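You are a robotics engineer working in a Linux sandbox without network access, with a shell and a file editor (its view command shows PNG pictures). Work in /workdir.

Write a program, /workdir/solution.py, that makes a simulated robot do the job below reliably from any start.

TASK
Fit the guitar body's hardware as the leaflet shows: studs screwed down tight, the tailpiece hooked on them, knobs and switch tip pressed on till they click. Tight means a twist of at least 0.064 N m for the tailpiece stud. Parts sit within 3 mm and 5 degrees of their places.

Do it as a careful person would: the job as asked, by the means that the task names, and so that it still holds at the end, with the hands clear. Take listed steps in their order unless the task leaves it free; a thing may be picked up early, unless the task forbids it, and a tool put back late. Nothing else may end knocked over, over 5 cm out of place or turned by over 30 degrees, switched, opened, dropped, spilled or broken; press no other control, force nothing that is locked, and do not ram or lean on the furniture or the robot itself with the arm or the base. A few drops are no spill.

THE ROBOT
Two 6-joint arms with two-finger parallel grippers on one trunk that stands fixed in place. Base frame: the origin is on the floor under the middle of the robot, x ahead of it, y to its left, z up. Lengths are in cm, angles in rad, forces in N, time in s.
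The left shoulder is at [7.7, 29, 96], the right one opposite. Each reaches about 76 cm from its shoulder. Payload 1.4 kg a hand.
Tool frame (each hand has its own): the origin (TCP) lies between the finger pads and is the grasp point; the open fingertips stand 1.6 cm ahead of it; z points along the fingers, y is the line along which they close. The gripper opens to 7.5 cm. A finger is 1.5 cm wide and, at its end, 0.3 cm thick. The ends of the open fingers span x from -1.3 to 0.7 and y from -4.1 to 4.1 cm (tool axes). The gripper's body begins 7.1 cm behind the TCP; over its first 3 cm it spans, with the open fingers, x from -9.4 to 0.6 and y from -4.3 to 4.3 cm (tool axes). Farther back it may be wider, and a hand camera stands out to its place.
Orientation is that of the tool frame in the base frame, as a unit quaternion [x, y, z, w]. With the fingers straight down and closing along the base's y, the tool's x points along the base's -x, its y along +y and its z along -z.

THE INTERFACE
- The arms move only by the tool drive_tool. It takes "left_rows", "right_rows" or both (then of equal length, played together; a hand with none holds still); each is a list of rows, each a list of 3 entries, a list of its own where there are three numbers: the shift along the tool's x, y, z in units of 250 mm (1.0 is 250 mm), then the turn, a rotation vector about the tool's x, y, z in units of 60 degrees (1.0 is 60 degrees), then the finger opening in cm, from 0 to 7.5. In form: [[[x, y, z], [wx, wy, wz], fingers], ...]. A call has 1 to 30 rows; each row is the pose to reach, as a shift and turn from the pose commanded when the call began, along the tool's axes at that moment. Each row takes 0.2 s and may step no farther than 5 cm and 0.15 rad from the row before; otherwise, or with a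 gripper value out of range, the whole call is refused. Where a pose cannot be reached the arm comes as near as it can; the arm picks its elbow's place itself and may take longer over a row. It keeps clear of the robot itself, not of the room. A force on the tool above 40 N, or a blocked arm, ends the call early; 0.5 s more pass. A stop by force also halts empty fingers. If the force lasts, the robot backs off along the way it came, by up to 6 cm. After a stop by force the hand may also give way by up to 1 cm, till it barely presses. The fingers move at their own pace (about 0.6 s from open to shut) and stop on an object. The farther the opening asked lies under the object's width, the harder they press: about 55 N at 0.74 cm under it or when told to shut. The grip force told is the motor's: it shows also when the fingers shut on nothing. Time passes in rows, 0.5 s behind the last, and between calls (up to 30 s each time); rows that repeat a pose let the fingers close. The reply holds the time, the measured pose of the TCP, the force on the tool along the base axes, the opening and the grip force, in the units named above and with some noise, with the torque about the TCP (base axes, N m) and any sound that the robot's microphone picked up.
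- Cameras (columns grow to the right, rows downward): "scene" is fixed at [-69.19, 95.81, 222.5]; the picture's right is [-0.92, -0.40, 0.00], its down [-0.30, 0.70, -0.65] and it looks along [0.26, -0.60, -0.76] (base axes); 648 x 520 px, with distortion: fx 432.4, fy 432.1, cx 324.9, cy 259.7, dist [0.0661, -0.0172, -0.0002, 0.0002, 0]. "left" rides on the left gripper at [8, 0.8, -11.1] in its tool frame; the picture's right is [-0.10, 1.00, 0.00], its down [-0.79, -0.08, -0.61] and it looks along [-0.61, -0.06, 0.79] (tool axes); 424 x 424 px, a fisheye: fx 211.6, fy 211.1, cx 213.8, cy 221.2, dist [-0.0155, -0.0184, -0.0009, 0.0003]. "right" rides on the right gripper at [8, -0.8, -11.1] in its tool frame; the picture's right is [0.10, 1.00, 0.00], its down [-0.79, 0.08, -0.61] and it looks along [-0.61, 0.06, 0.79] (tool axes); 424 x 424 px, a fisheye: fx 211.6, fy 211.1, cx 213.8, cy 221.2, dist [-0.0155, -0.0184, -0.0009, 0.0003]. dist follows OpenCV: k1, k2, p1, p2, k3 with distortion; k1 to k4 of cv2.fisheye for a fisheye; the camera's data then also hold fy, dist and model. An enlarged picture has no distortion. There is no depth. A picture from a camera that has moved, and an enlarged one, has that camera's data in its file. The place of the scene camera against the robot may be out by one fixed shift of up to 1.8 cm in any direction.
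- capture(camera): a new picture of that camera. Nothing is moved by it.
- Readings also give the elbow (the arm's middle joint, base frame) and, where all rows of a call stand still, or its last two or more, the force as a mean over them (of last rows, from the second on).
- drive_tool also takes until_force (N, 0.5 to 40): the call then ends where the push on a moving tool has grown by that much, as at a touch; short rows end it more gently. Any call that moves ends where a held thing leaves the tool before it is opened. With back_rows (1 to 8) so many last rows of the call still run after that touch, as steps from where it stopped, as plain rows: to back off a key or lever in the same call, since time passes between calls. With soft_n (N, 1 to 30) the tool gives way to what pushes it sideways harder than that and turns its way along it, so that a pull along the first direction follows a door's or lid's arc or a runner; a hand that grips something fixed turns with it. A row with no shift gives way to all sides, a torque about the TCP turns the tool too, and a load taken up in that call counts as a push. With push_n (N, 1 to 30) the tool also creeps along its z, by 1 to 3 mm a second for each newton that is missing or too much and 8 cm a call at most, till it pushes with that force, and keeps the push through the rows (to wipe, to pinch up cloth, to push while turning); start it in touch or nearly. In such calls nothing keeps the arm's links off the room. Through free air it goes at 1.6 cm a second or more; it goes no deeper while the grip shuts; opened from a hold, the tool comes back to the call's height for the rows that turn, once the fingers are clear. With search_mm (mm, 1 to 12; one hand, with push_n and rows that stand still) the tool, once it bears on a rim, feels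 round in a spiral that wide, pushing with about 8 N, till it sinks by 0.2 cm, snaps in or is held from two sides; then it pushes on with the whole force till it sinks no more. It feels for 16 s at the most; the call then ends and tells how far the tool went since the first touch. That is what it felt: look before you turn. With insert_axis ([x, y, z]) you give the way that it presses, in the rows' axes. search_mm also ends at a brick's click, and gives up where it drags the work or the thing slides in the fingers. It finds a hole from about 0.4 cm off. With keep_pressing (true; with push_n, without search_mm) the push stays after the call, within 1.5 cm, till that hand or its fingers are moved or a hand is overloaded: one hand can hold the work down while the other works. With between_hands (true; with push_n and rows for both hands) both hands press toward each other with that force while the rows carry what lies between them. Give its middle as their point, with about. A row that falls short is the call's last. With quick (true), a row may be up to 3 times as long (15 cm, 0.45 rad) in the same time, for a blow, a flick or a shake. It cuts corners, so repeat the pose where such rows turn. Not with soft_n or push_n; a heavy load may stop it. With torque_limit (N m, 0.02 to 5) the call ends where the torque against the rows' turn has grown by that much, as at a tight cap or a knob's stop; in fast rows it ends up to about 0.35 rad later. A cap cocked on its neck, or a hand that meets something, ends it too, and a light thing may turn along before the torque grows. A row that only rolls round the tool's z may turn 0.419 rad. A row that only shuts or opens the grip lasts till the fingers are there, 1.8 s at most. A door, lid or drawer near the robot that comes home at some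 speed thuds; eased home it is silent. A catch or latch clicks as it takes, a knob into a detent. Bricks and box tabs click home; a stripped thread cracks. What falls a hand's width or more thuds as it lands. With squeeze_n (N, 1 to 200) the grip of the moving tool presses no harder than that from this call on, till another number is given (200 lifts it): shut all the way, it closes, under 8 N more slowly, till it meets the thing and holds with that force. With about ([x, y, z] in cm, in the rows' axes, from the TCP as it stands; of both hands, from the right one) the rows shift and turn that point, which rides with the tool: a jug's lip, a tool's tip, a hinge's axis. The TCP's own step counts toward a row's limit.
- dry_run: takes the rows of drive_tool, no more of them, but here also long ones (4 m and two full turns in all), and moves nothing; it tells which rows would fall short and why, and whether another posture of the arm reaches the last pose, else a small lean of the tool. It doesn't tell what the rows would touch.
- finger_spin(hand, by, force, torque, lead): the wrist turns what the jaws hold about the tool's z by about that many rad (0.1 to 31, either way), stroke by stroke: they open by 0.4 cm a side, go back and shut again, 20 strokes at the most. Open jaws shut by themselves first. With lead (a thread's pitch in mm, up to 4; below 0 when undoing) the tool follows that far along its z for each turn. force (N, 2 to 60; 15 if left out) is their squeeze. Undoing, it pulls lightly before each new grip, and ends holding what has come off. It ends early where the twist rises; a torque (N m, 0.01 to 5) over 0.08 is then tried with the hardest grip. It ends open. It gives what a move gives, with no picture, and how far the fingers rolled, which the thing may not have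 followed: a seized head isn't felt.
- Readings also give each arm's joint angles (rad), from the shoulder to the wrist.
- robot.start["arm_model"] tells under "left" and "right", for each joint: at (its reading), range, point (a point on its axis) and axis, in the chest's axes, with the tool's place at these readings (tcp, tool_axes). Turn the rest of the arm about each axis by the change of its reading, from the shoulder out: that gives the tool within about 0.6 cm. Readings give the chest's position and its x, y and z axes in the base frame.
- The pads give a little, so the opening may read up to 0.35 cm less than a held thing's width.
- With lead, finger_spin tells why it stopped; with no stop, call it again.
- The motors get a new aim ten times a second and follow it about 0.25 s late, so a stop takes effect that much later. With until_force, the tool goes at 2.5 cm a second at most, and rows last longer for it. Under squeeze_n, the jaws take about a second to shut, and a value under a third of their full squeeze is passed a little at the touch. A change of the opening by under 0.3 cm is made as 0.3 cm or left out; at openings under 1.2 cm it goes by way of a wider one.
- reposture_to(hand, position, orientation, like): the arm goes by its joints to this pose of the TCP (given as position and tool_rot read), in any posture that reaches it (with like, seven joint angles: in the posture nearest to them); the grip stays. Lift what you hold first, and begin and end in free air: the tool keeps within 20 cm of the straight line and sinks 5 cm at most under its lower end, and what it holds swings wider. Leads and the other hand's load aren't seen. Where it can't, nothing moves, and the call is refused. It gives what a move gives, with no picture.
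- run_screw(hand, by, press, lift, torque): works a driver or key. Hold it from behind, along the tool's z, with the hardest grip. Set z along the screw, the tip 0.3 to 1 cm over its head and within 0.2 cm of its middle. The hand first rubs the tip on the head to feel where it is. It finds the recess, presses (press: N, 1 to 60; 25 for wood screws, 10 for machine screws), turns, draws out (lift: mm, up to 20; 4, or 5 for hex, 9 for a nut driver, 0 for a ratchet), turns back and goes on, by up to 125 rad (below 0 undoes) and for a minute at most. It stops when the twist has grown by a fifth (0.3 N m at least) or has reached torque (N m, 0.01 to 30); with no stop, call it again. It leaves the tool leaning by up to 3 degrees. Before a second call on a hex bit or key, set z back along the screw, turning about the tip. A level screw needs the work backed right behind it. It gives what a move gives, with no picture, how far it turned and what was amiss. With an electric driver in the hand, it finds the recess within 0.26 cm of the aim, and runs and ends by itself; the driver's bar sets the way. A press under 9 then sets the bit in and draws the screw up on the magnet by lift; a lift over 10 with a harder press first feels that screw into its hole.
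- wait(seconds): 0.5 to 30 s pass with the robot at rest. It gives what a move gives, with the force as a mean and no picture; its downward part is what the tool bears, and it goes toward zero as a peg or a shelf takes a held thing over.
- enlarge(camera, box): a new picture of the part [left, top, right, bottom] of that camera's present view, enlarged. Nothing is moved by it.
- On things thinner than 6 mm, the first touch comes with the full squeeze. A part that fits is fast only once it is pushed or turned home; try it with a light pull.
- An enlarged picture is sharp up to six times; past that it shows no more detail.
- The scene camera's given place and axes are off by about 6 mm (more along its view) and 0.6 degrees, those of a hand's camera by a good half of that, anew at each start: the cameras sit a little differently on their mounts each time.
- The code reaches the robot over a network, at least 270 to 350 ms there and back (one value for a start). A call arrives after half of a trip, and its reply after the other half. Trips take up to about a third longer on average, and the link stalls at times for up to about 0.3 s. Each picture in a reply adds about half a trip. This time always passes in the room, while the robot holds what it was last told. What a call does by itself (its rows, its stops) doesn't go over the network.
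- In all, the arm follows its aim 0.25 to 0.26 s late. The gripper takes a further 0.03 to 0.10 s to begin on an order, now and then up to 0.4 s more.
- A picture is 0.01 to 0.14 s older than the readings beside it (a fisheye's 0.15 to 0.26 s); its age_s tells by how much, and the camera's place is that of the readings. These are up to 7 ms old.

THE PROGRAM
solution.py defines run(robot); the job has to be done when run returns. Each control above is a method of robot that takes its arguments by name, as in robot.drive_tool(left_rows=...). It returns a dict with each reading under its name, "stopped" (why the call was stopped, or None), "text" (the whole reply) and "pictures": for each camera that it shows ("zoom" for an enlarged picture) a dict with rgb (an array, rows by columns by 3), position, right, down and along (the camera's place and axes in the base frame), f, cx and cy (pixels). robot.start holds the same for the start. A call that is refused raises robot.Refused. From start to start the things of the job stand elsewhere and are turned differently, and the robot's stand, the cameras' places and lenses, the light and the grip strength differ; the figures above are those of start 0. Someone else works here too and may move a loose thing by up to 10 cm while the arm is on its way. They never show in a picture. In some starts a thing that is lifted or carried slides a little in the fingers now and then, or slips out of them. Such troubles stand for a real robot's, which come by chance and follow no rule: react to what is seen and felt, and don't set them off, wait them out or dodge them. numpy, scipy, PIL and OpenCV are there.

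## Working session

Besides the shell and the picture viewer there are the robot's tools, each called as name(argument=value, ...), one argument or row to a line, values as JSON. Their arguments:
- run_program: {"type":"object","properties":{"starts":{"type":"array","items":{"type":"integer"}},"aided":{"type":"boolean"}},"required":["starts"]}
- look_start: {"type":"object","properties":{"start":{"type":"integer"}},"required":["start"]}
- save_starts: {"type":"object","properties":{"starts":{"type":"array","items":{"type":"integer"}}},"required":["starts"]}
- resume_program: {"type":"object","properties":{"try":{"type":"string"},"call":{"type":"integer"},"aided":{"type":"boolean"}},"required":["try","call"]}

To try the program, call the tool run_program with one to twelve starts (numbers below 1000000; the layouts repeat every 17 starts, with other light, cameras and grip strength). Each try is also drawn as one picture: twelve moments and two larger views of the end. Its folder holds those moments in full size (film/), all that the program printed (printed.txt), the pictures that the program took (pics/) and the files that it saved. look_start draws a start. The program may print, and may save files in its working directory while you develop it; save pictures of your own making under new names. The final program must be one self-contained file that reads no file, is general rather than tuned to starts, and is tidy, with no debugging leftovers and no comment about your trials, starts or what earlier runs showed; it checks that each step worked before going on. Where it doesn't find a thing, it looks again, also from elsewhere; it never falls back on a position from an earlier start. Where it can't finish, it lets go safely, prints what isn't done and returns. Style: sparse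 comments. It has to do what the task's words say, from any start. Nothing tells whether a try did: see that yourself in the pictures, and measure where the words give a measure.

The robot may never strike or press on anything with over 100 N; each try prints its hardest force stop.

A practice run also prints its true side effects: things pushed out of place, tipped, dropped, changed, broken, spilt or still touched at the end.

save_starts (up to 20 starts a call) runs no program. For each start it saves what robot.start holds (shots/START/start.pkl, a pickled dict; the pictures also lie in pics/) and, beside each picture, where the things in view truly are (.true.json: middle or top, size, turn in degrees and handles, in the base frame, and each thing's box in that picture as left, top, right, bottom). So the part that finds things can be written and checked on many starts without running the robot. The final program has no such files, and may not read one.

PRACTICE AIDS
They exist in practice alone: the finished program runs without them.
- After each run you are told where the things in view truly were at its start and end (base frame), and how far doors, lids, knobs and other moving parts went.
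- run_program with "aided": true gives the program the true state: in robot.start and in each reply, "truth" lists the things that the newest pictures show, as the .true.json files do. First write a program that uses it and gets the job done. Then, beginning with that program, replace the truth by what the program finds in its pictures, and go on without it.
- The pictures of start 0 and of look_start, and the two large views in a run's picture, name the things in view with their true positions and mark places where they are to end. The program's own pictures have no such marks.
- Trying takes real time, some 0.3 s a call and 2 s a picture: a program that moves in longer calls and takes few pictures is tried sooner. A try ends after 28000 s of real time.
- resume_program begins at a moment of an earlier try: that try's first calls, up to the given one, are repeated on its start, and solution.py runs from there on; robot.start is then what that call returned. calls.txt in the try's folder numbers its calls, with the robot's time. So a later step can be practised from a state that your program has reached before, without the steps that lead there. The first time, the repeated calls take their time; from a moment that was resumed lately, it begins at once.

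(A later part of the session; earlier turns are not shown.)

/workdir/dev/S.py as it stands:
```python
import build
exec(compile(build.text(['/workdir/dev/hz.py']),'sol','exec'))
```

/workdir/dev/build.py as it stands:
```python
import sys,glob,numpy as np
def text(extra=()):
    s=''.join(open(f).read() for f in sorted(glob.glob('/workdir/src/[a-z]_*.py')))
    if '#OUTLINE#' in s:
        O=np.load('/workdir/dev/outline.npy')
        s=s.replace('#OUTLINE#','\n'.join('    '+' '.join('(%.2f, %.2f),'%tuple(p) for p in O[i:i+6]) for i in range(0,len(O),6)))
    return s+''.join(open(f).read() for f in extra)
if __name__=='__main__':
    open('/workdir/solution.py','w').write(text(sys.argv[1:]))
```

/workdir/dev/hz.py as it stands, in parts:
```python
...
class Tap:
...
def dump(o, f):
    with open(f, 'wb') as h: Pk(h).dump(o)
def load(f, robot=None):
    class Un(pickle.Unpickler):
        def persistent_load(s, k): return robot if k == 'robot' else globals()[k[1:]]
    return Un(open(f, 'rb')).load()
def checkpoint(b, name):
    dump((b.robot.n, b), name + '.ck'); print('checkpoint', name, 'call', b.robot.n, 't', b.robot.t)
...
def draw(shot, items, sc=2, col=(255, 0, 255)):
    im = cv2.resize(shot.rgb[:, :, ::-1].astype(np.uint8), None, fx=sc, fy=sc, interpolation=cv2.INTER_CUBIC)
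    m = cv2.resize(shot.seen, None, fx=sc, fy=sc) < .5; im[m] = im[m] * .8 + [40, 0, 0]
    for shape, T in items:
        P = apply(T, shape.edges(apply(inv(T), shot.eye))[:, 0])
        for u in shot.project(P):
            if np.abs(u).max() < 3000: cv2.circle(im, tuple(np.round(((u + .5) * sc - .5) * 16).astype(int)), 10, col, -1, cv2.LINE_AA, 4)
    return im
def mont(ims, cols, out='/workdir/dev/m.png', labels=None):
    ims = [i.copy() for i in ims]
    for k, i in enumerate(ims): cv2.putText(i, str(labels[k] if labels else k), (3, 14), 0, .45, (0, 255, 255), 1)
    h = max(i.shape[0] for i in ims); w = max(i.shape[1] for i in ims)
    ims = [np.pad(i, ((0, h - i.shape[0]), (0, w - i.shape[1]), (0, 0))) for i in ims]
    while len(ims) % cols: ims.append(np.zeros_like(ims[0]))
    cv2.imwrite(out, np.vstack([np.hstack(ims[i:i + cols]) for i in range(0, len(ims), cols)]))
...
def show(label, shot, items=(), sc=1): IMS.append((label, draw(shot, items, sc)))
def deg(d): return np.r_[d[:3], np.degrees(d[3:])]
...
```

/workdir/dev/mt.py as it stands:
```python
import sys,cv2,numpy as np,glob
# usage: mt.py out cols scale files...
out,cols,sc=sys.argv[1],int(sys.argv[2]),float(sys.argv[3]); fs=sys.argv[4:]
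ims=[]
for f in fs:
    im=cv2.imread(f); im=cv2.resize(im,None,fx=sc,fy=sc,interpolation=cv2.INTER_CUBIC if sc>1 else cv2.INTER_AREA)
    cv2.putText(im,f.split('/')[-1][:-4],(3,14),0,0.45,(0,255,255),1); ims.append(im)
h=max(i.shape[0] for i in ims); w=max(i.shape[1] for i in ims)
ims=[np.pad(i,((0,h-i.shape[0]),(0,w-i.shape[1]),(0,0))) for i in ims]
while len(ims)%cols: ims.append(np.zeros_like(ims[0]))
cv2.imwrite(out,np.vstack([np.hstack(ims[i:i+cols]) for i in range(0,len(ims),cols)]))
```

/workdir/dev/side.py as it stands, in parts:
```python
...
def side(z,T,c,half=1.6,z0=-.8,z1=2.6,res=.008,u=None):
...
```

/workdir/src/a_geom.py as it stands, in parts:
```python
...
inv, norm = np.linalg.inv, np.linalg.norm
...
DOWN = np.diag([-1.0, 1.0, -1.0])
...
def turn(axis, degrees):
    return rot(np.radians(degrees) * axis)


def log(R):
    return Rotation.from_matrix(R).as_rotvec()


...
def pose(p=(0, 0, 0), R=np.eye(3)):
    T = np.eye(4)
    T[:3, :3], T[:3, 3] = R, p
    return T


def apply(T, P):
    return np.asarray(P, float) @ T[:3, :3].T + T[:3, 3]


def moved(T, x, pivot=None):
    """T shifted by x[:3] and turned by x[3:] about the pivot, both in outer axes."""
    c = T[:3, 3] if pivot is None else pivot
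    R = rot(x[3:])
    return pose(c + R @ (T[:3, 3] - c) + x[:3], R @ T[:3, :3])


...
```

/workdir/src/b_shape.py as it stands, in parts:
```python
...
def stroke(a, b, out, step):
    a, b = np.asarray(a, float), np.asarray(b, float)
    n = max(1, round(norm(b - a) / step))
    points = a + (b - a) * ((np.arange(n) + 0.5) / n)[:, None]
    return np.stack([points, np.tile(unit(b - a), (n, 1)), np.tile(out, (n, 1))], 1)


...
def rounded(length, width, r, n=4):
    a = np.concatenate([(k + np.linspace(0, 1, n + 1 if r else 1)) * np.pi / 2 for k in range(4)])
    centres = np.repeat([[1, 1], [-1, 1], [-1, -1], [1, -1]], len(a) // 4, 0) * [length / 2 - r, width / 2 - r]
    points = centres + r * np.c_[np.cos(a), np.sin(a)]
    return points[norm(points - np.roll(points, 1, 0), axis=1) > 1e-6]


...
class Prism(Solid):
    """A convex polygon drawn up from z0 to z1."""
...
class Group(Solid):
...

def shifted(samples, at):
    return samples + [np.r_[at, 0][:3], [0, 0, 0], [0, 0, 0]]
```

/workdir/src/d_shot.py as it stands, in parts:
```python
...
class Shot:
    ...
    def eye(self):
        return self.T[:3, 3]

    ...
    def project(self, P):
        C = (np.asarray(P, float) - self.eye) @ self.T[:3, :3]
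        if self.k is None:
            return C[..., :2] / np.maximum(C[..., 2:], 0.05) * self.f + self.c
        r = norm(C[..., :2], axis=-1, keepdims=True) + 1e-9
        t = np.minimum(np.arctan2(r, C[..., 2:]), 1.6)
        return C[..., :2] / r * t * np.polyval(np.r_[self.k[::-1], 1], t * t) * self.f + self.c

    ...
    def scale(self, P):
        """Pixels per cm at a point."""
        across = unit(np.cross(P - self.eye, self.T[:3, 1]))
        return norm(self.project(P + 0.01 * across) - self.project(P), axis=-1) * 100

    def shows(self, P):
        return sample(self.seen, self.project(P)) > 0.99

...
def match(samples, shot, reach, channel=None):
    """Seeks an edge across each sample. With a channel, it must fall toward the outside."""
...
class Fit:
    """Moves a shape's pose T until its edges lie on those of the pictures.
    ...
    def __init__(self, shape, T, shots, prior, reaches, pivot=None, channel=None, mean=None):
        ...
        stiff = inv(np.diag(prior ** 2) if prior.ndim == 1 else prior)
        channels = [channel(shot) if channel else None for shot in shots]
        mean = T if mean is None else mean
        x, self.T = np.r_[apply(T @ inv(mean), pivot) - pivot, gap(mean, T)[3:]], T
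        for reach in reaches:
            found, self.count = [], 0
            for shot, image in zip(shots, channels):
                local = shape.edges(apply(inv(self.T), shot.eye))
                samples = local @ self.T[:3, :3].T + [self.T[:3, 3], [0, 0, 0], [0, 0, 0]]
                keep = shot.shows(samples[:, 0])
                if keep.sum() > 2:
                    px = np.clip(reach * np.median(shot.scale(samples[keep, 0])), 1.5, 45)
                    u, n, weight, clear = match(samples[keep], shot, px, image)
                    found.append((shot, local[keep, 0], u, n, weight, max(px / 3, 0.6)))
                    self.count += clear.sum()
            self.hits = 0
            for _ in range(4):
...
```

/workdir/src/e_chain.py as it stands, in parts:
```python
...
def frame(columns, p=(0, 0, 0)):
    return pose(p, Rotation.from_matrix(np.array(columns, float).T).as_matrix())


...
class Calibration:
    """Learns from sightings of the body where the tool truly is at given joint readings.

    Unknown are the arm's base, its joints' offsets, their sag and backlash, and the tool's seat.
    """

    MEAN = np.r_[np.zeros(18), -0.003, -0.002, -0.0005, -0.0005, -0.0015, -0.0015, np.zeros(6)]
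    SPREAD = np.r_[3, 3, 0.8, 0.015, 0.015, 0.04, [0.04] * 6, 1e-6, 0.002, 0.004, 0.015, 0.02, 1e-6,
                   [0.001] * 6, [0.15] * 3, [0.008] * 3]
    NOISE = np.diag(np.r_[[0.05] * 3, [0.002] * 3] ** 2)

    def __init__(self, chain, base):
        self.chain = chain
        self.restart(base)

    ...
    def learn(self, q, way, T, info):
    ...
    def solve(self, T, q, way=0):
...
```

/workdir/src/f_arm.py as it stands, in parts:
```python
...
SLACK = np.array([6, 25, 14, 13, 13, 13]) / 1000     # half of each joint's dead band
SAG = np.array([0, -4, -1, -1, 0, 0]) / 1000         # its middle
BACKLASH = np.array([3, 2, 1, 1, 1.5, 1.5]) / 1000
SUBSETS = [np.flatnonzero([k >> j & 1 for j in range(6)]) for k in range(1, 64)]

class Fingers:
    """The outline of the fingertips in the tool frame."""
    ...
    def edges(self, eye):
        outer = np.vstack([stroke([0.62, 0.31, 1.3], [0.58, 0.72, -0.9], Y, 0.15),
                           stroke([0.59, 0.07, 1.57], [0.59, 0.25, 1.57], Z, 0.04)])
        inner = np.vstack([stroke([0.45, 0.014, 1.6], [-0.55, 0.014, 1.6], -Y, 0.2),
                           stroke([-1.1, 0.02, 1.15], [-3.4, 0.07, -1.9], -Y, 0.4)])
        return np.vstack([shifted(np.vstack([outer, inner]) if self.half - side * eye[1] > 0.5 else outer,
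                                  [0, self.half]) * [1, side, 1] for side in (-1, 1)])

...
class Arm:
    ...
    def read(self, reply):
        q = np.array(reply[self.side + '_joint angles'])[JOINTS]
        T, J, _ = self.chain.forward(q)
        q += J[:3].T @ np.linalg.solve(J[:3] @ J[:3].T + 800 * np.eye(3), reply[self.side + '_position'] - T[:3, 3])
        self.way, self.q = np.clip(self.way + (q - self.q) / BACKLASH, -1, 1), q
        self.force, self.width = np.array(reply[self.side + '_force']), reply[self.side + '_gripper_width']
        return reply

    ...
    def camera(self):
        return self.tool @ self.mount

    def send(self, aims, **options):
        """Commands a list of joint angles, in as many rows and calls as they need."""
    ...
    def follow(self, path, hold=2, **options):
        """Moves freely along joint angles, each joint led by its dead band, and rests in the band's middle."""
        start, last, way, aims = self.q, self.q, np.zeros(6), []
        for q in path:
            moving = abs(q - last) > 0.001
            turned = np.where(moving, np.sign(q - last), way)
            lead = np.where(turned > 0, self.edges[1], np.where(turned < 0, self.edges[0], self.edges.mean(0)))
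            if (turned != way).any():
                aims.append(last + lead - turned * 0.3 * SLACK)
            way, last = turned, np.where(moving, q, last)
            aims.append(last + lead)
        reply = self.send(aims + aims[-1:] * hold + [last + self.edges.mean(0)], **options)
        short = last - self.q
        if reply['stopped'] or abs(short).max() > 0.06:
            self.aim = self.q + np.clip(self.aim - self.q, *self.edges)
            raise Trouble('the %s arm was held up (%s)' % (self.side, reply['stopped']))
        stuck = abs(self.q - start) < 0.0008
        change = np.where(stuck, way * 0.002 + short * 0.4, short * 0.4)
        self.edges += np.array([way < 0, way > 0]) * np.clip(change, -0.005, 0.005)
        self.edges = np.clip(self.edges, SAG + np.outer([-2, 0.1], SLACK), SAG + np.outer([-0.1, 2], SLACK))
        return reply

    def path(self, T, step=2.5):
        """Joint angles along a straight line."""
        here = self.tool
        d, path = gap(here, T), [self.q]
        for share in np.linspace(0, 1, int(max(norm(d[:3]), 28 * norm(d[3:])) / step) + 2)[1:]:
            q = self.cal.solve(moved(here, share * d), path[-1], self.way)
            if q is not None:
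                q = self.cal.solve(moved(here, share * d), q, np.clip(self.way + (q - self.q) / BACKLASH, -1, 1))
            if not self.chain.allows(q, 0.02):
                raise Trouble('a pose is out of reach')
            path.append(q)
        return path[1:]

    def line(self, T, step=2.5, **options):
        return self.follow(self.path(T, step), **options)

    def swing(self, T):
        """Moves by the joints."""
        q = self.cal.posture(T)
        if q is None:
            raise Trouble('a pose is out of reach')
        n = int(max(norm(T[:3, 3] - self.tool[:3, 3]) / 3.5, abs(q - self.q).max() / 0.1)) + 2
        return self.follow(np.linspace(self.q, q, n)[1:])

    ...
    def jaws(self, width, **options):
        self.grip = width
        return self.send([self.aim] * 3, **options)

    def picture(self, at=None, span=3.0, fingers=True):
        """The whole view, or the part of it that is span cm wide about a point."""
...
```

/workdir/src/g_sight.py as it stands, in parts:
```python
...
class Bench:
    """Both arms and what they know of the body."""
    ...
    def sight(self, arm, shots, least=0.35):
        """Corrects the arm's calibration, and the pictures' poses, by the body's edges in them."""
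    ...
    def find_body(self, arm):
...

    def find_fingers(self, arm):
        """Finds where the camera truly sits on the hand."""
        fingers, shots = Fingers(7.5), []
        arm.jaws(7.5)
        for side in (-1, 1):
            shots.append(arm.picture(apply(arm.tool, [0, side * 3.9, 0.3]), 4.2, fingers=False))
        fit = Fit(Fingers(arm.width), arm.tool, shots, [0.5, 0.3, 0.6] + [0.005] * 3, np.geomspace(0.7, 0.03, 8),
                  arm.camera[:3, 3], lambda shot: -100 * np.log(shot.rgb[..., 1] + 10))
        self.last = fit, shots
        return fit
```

View /workdir/dev/m.png

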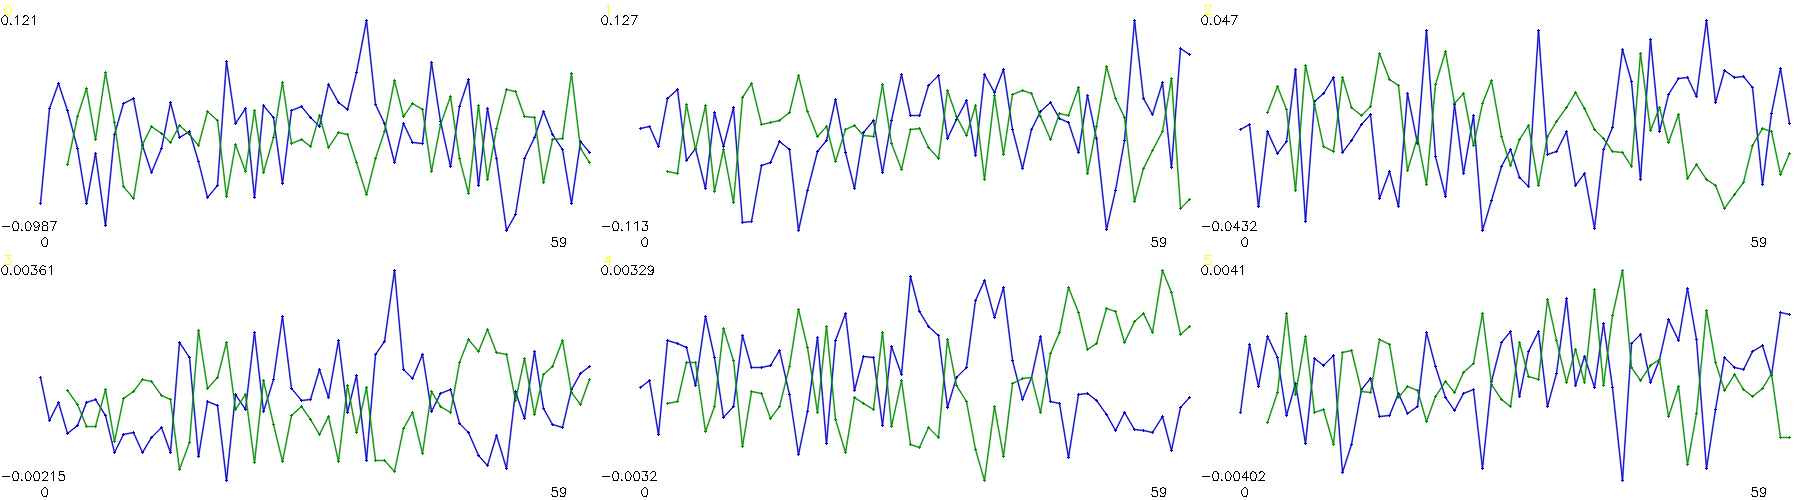

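```bash
cd /workdir && python3 - <<'E'
s=open('src/f_arm.py').read()
s=s.replace("BACKLASH = np.array([3, 2, 1, 1, 1.5, 1.5]) / 1000\n","")
s=s.replace("""        self.way, self.q = np.clip(self.way + (q - self.q) / BACKLASH, -1, 1), q
""","""        self.q = q
""")
s=s.replace("""        start, last, way, aims = self.q, self.q, np.zeros(6), []
""","""        start, last, way, aims = self.q, self.q, np.zeros(6), []
""")
s=s.replace("""lead = np.where(turned > 0, self.edges[1], np.where(turned < 0, self.edges[0], self.edges.mean(0)))""",
"""lead = np.where(turned > 0, self.edges[1], np.where(turned < 0, self.edges[0], self.aim - self.q))""")
s=s.replace("""        reply = self.send(aims + aims[-1:] * hold + [last + self.edges.mean(0)], **options)
""","""        self.way = np.where(way, way, self.way)
        reply = self.send(aims + aims[-1:] * hold + [aims[-1] - 0.5 * way * SLACK], **options)
""")
s=s.replace("q = self.cal.solve(moved(here, share * d), q, np.clip(self.way + (q - self.q) / BACKLASH, -1, 1))","q = self.cal.solve(moved(here, share * d), q, np.where(abs(q - self.q) > 0.004, np.sign(q - self.q), self.way))")
s=s.replace("and rests in the band's middle","and eases off at the end")
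open('src/f_arm.py','w').write(s)
s=open('src/e_chain.py').read()
s=s.replace("-0.003, -0.002, -0.0005, -0.0005, -0.0015, -0.0015","-0.002, -0.001, -0.0003, -0.0008, -0.001, -0.0008")
open('src/e_chain.py','w').write(s)
s=open('src/g_sight.py').read()
i=s.index("    def find_fingers")
s=s[:i]+'''    def find_fingers(self, arm):
        """Finds where the camera truly sits on the hand."""
        arm.jaws(7.5)
        tool = arm.tool
        shots = [arm.picture(apply(tool, [0, side * 3.9, 0.3]), 4.2, fingers=False) for side in (-1, 1)]
        fit = Fit(Fingers(arm.width), tool, shots, [0.5, 0.3, 0.6] + [0.005] * 3, np.geomspace(0.7, 0.03, 8),
                  arm.camera[:3, 3], lambda shot: -100 * np.log(shot.rgb[..., 1] + 10))
        self.last = fit, shots
        if fit.support > 0.5:
            arm.mount = inv(fit.T) @ tool @ arm.mount
            arm.cal.sightings = [(q, way, T @ inv(tool) @ fit.T, W) for q, way, T, W in arm.cal.sightings]
            arm.cal.learn(*arm.cal.sightings[-1])
        return fit.support > 0.5


'''
open('src/g_sight.py','w').write(s)
E
cat >> dev/hz.py <<'E'
def truth(b, name):
    return [t for t in b.robot.truth if t['name'].endswith(name) and 'centre' in t]
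def boot(robot, arms='LR'):
    b = Bench(Tap(robot)); L, R = b.left, b.right
    b.B = np.array([t['centre'] for t in robot.start['truth'] if t['name'] == 'guitar body'][0]); b.B[2] = 78.4
    b.B[:2] = np.round((b.B[:2] - [4.5, 3]) / 5) * 5 + [4.5, 3]; b.B[1] += .05
    for A, O in ((R, L), (L, R)):
        s = 1 if A is L else -1
        if A.side[0].upper() not in arms: continue
        O.swing(O.cal.base @ pose([28, -35 * s, 96], DOWN))
        b.find_body(A)
        for k, (p, yaw, tilt) in enumerate((([-4, 2, 9], -40, -12), ([-6, 6 * s, 5], -70, -20), ([-3, 5 * s, 6], 10, -35), ([-9, 4 * s, 5], -20, 10))):
            try: A.swing(pose(p, turn(Z, yaw * s) @ turn(Y, tilt) @ DOWN))
            except Trouble: continue
            ok = b.sight(A, [A.picture()])
            if k == 0: print('fingers', b.find_fingers(A))
            if not ok: print('sight failed')
        A.line(moved(A.tool, np.r_[0, 0, 6, 0, 0, 0]))
    return b
E
cat > dev/e10.py <<'E'
@guarded
def run(robot):
    b=boot(robot); L,R=b.left,b.right; checkpoint(b,'boot'); V=[]
    def view(A,P,yaw,tilt,span,h=3,back=1.5,tag=''):
        P=np.array(P,float); Rm=turn(Z,yaw)@turn(Y,tilt)@DOWN; T=pose(P+[0,0,h]-turn(Z,yaw)@[back,0,0],Rm)
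        try:
            A.line(moved(A.tool,np.r_[0,0,max(0,5-A.tool[2,3]),0,0,0])); A.swing(moved(T,np.r_[0,0,max(1,5-T[2,3]),0,0,0])); A.line(T)
        except Trouble as e: print(tag,e); return
        s=[A.picture()]+[A.picture(P+d,sp) for d,sp in span]; ok=b.sight(A,s[:1]); print(tag,ok,round(b.last[0].support,2),deg(b.last[0].x))
        for x in s[1:]: x.T=A.camera; V.append((tag,x,ok)); show(tag,x)
    tp=np.array([41.5,24.1,77.0])-b.B; br=np.array([41.5,29.5,76.9])-b.B
    e=[(X*4.1,3.2),(-X*4.1,3.2)]
    view(L,tp,60,-35,e+[(0*X,12)],h=2.5,back=3,tag='tp front'); view(L,tp,0,-35,e,h=3,back=7,tag='tp end'); view(L,tp,0,10,e+[(0*X,12)],h=5,back=-3,tag='tp top')
    view(L,br,-60,-35,[(X*3.5,3.2),(-X*3.5,3.2),(0*X,11),(-Y*5.4+X*4.1,3.2)],h=2.5,back=3,tag='br')
    st=np.array([26.8,34.4,74.6])-b.B
    view(L,st,70,15,[(0*X,3)],h=4,back=-2,tag='stud'); view(L,st,-20,-10,[(0*X,3)],h=3,tag='stud')
    view(L,[0,-.4,0],-60,-20,[(0*X,10)],h=3,tag='cav')
    L.swing(pose([-8,35,16],DOWN))
    kn=np.array([41.1,-28.6,74.8])-b.B; ti=np.array([40.4,-22.8,74.4])-b.B; pu=np.array([50.7,-27.2,75.1])-b.B
    view(R,kn,20,-30,[(0*X,4),(ti-kn,3)],h=4,tag='knob'); view(R,ti,40,10,[(0*X,3),(kn-ti,4)],h=6,back=-2,tag='tip'); view(R,ti,80,-20,[(0*X,3)],h=5,back=4,tag='tip'); view(R,pu,30,-20,[(0*X,10)],h=4,tag='pickup')
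    print(truth(b,'tip')); dump((V,b.B),'V.pkl')
E
python3 dev/build.py dev/hz.py dev/e10.py
```

```text
(no output)
```

run_program(
  starts=[1],
  aided=true,
)

```text
start 1: the program ran to its end; ended at 171 s after 96 calls; force stops 0; side effects: none; picture: runs/015_start1/film.png
truly, at the start (base frame, cm): soapbar pickup middle [63.1, -24.6, 75.1], turned 21.0 degrees; soapbar pickup middle [50.7, -27.2, 75.1], turned 137.0 degrees; tailpiece middle [41.5, 24.1, 77.0], turned -90.0 degrees; bridge middle [41.5, 29.5, 76.9], turned -90.0 degrees; tailpiece stud middle [26.8, 34.4, 74.6], turned -17.0 degrees; tailpiece stud middle [54.8, 18.3, 74.6], turned 78.0 degrees; control knob middle [20.1, -29.7, 75.8], turned -39.0 degrees; control knob middle [30.0, -36.2, 75.4], turned 64.0 degrees; control knob middle [41.1, -28.6, 74.8], turned -173.0 degrees; switch tip middle [40.4, -22.8, 74.4], turned 96.0 degrees; knob board middle [23.4, -29.4, 74.8], turned -89.0 degrees; guitar body middle [34.5, -2.0, 77.3], turned -90.0 degrees; parts board middle [35.0, 27.0, 75.1], turned -90.0 degrees; leaflet middle [69.3, 4.1, 87.3], turned -94.0 degrees
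truly, at the end (base frame, cm): soapbar pickup middle [63.1, -24.6, 75.1], turned 21.0 degrees; soapbar pickup middle [50.7, -27.2, 75.1], turned 137.0 degrees; tailpiece middle [41.5, 24.1, 77.0], turned -90.0 degrees; bridge middle [41.5, 29.5, 76.9], turned -90.0 degrees; tailpiece stud middle [26.8, 34.4, 74.6], turned -17.0 degrees; tailpiece stud middle [54.8, 18.3, 74.6], turned 78.0 degrees; control knob middle [20.1, -29.7, 75.8], turned -39.0 degrees; control knob middle [30.0, -36.2, 75.4], turned 64.0 degrees; control knob middle [41.1, -28.6, 74.8], turned -173.0 degrees; switch tip middle [40.4, -22.8, 74.4], turned 96.0 degrees; parts board middle [35.0, 27.0, 75.1], turned -90.0 degrees; purple power plug middle [33.5, 48.5, 74.6], turned -90.0 degrees; knob board middle [23.4, -29.4, 74.8], turned -89.0 degrees; purple power lead middle [23.7, 52.5, 74.3]; guitar body middle [34.5, -2.0, 77.3], turned -90.0 degrees; purple power plug middle [33.5, 56.5, 74.6], turned -90.0 degrees
fingers True
fingers True
checkpoint boot call 30 t 58.0
tp front True 0.72 [ 0.009  0.036  0.112 -0.129 -0.093 -0.058]
tp end True 0.71 [-0.129  0.025 -0.109  0.04   0.096 -0.152]
tp top True 0.72 [ 0.039 -0.137  0.039 -0.275  0.023 -0.075]
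br True 0.44 [ 0.038  0.01  -0.049 -0.291 -0.105  0.176]
stud False 0.0 [0. 0. 0. 0. 0. 0.]
stud True 0.67 [ 0.128 -0.004 -0.097 -0.088 -0.297 -0.127]
cav True 0.62 [ 0.007  0.053  0.027  0.079 -0.01  -0.021]
knob True 0.62 [-0.013 -0.236  0.276 -0.312  0.202  0.244]
tip True 0.75 [ 0.085  0.098  0.1   -0.266 -0.02   0.017]
tip True 0.68 [ 0.17   0.051 -0.006 -0.004 -0.283 -0.102]
pickup True 0.81 [-0.051 -0.026  0.067  0.071  0.261  0.108]
[{'name': 'switch tip', 'centre': [40.4, -22.8, 74.4], 'size': [1.0, 1.0, 1.8], 'yaw': 96.0, 'tilt': 85, 'foot_top_z': [73.8, 75.1]}]
```

```bash
cd /workdir && python3 dev/mt.py dev/m.png 1 0.85 runs/015_start1/show0.png
```

```text
(no output)
```

View /workdir/dev/m.png

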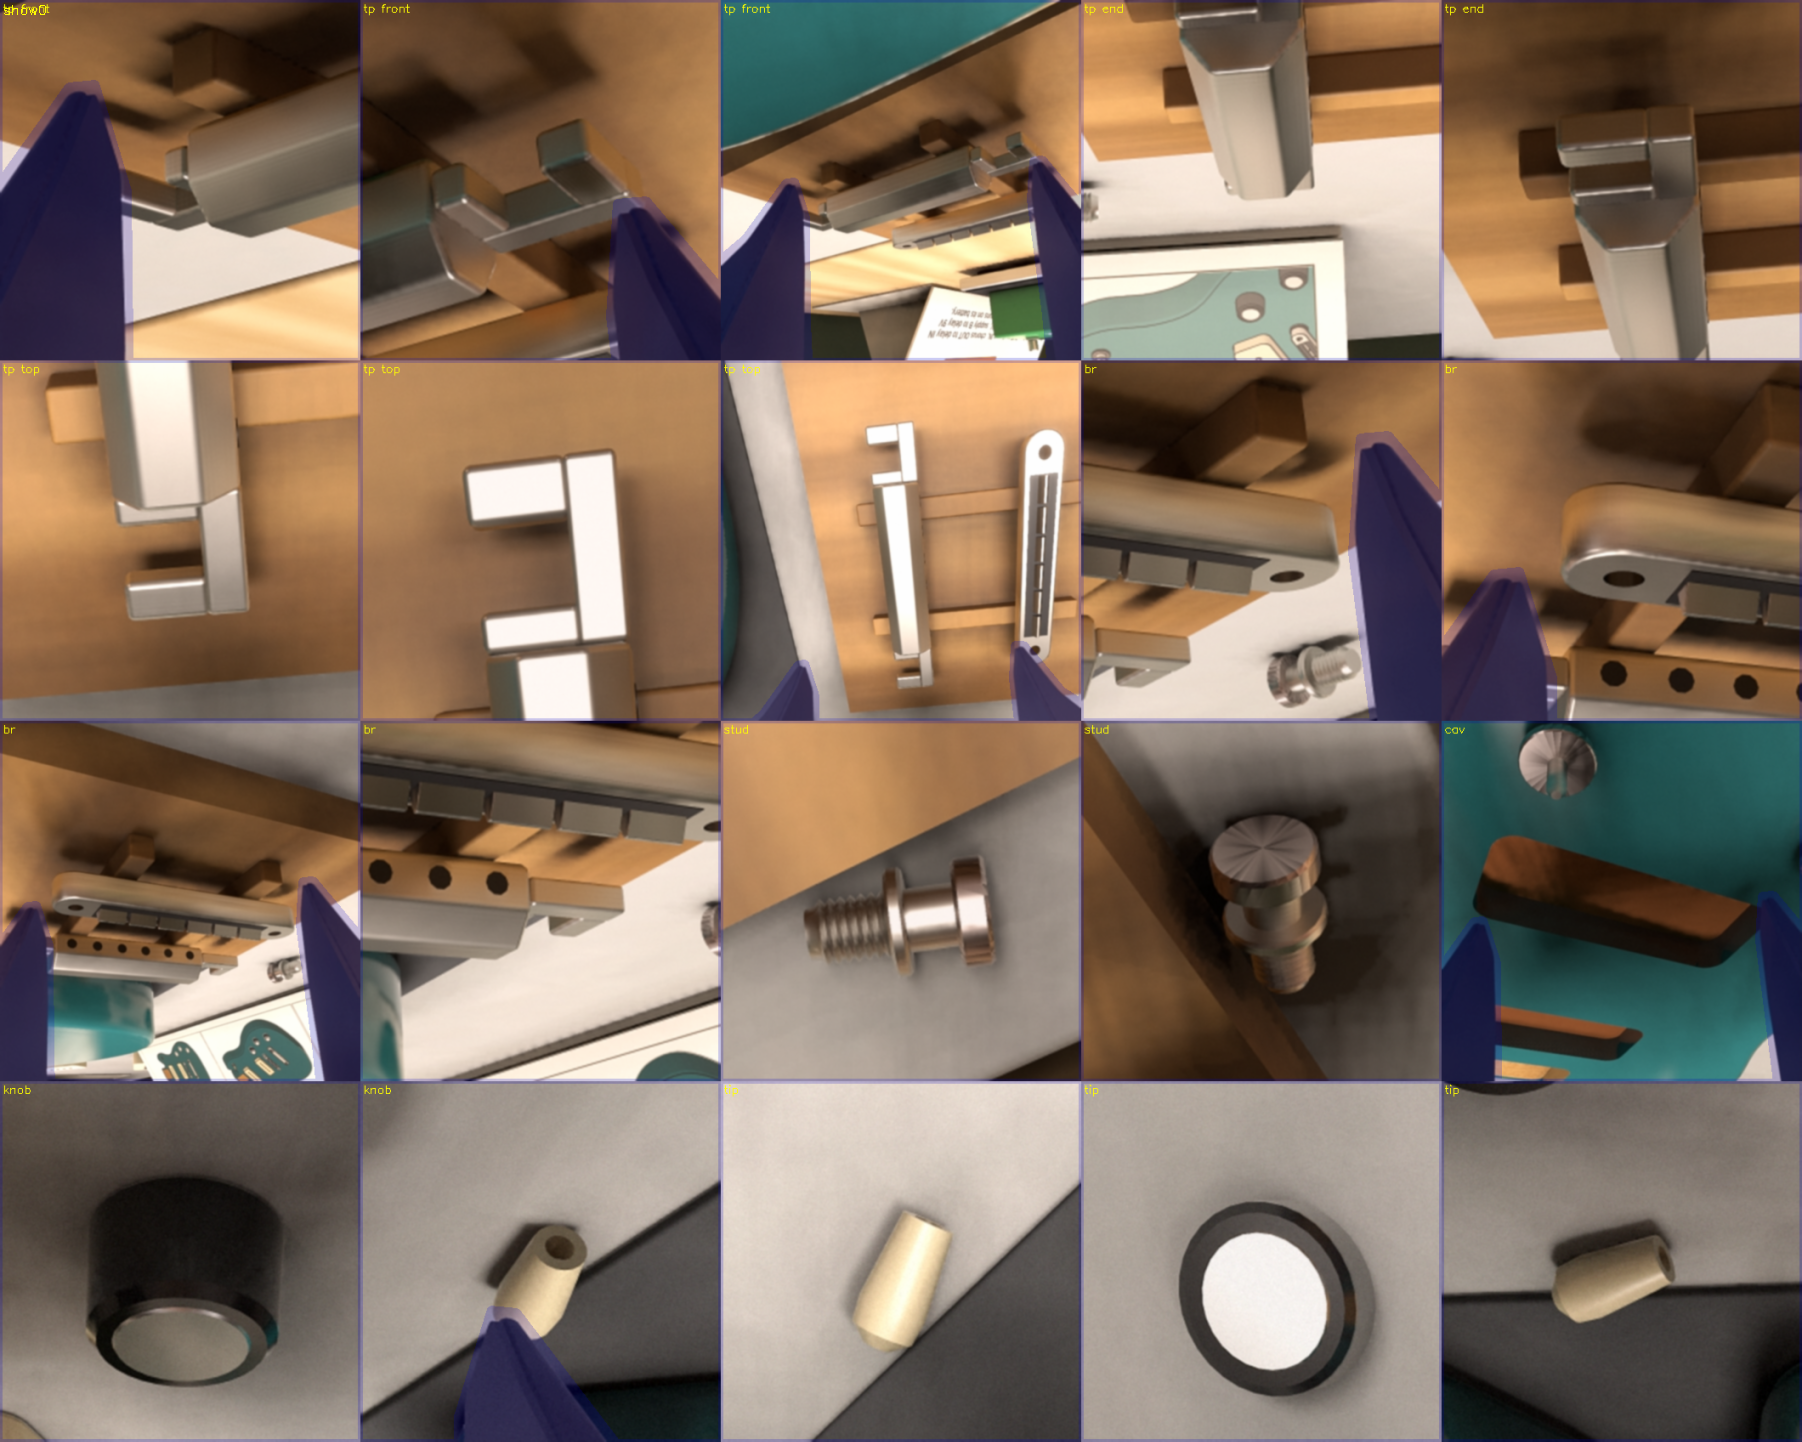

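```bash
cd /workdir && python3 - <<'E'
s=open('src/b_shape.py').read()
i=s.index("def shifted")
s=s[:i]+'''class Placed(Solid):
    def __init__(self, solid, T):
        self.solid, self.T, self.back = solid, T, inv(T)
        self.points, self.span = apply(T, solid.points), solid.span

    def inside(self, P):
        return self.solid.inside(apply(self.back, P))

    def all_edges(self, eye):
        return carried(self.T, self.solid.all_edges(apply(self.back, eye)))


def block(low, high, step=0.15):
    centre, size = np.add(low, high) / 2, np.abs(np.subtract(high, low))
    return Prism(rounded(size[0], size[1], 0) + centre[:2], low[2], high[2], step)


def carried(T, samples):
    return samples @ T[:3, :3].T + [T[:3, 3], [0, 0, 0], [0, 0, 0]]


'''+s[i:]
open('src/b_shape.py','w').write(s)
s=open('src/d_shot.py').read()
s=s.replace("samples = local @ self.T[:3, :3].T + [self.T[:3, 3], [0, 0, 0], [0, 0, 0]]","samples = carried(self.T, local)")
open('src/d_shot.py','w').write(s)
E
cat > dev/pf.py <<'E'
from S import *
from scipy.optimize import least_squares
def pfit(make,p0,T0,shots,reaches,prior,vs=.06,fix=(),sig=.15):
    """parametric fit; edges re-sampled every round, points move by finite differences through nearest samples"""
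    names=list(p0); p=np.array([p0[k] for k in names],float); pp=p.copy(); n=len(p); x=np.zeros(6); sh=np.zeros((len(shots),3)); eyes={}
    gid=[eyes.setdefault(tuple(s.eye.round(2)),len(eyes)) for s in shots]; Ts=[s.T.copy() for s in shots]
    for reach in reaches:
        T=moved(T0,x); S=make(**dict(zip(names,p))); Sd=[make(**dict(zip(names,p+.004*np.eye(n)[k]))) for k in range(n)]
        A=[];b=[];W=[]
        for i,s in enumerate(shots):
            s.T=moved(Ts[i],np.r_[sh[gid[i]],0,0,0]); eye=apply(inv(T),s.eye); loc=S.edges(eye); E=carried(T,loc); k=s.shows(E[:,0]); loc,E=loc[k],E[k]
            if len(E)<3: continue
            px=max(reach*np.median(s.scale(E[:,0])),1.5); u,nn,w,_=match(E,s,px); P=E[:,0]; here=s.project(P); r=((here-u)*nn).sum(1)
            G=((s.project(P+.01*np.eye(3)[:,None])-here)*nn).sum(2).T*100; J=np.zeros((len(P),n+6+3*len(shots)))
            for k in range(n):
                Q=Sd[k].all_edges(eye); d=norm(Q[None,:,0]-loc[:,None,0],axis=2)+.3*(1-abs(loc[:,1]@Q[:,1].T))+.05*(1-loc[:,2]@Q[:,2].T); dP=Q[d.argmin(1),0]-loc[:,0]
                dP-=loc[:,1]*(dP*loc[:,1]).sum(1)[:,None]; dP[norm(dP,axis=1)>.012]=0; J[:,k]=(G*(dP@T[:3,:3].T)).sum(1)/.004
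            J[:,n:n+6]=np.c_[G,np.cross(P-T[:3,3],G)]; J[:,n+6+3*gid[i]:n+9+3*gid[i]]=-G; sg=max(px/3,.8); A.append(J/sg); b.append(r/sg); W.append(w)
        A=np.vstack(A);b=np.concatenate(b);W=np.concatenate(W); pr=np.r_[[1e-5 if k in fix else sig for k in names],prior,np.full(sh.size,vs)]; cur=np.r_[p-pp,x,sh.ravel()]; d=np.zeros(len(cur))
        for _ in range(6):
            w=W/(1+((b+A@d)/1.5)**2)**2; H=A.T*w@A+np.diag(pr**-2.); d=-np.linalg.solve(H,A.T@(w*b)+cur/pr**2)
        p+=d[:n]; x+=d[n:n+6]; sh+=d[n+6:].reshape(-1,3)
    T=moved(T0,x); S=make(**dict(zip(names,p)))
    for i,s in enumerate(shots): s.T=moved(Ts[i],np.r_[sh[gid[i]],0,0,0])
    print({k:round(float(v),3) for k,v in zip(names,p)},'sd',np.sqrt(np.diag(inv(H)))[:n]); print('pose',T[:3,3],deg(x),'support',(w.sum()/len(w)).round(2),'shifts',sh[:len(eyes)].round(2).tolist())
    return S,T
E
cat > dev/t1.py <<'E'
from pf import *
V,B=load('../runs/015_start1/V.pkl')
def tail(L,yb,yf,zs,ytb,ytf,H,x1,x2,x3,y0,y1,y2,z0,z1):
    bar=Prism([(yf,0),(yb,0),(yb,zs),(ytb,H),(ytf,H),(yf,zs)],-L,L,.2)
    cre=np.vstack([stroke([-L,y,z],[L,y,z],Z,.3) for y,z in((yb,zs),(ytb,H),(ytf,H),(yf,zs))])
    parts=[Placed(bar,frame([Y,Z,X]))]
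    for s in(-1,1): parts+=[block([s*L,y1,z0],[s*x3,y2,z1],.1),block([s*L,y0,z0],[s*x1,y1,z1],.1),block([s*x2,y0,z0],[s*x3,y1,z1],.1)]
    return Group(*parts,marks=cre)
shots=[s for t,s,ok in V if t.startswith('tp')]+[V[10][1],V[11][1]]
p0=dict(L=3.35,yb=.85,yf=-.7,zs=.85,ytb=.4,ytf=-.3,H=1.4,x1=3.68,x2=4.55,x3=5.1,y0=-.65,y1=.38,y2=.85,z0=0.,z1=.55)
T0=pose(np.array([41.5,24.1,76.3])-B)
S,T=pfit(tail,p0,T0,shots,[.3,.25,.2,.15,.1,.1,.07,.05,.04,.03],[.15,.15,.08,.003,.003,.01],fix=('yb',))
mont([draw(s,[(S,T)],1) for s in shots],4)
E
cd dev; python3 t1.py
```

```text
{'L': 3.289, 'yb': 0.85, 'yf': -0.836, 'zs': 0.79, 'ytb': 0.341, 'ytf': -0.425, 'H': 1.325, 'x1': 3.598, 'x2': 4.618, 'x3': 5.051, 'y0': -0.827, 'y1': 0.297, 'y2': 0.826, 'z0': -0.111, 'z1': 0.66} sd [0.008 0.    0.004 0.004 0.002 0.005 0.004 0.008 0.011 0.012 0.004 0.002 0.002 0.006 0.003]
pose [ 6.998 26.179 -1.95 ] [-0.002  0.129  0.15   0.339 -0.091  0.119] support 0.5 shifts [[-0.13, -0.1, 0.08], [0.04, 0.05, 0.03], [0.02, -0.02, -0.14], [0.07, 0.04, -0.06]]
```

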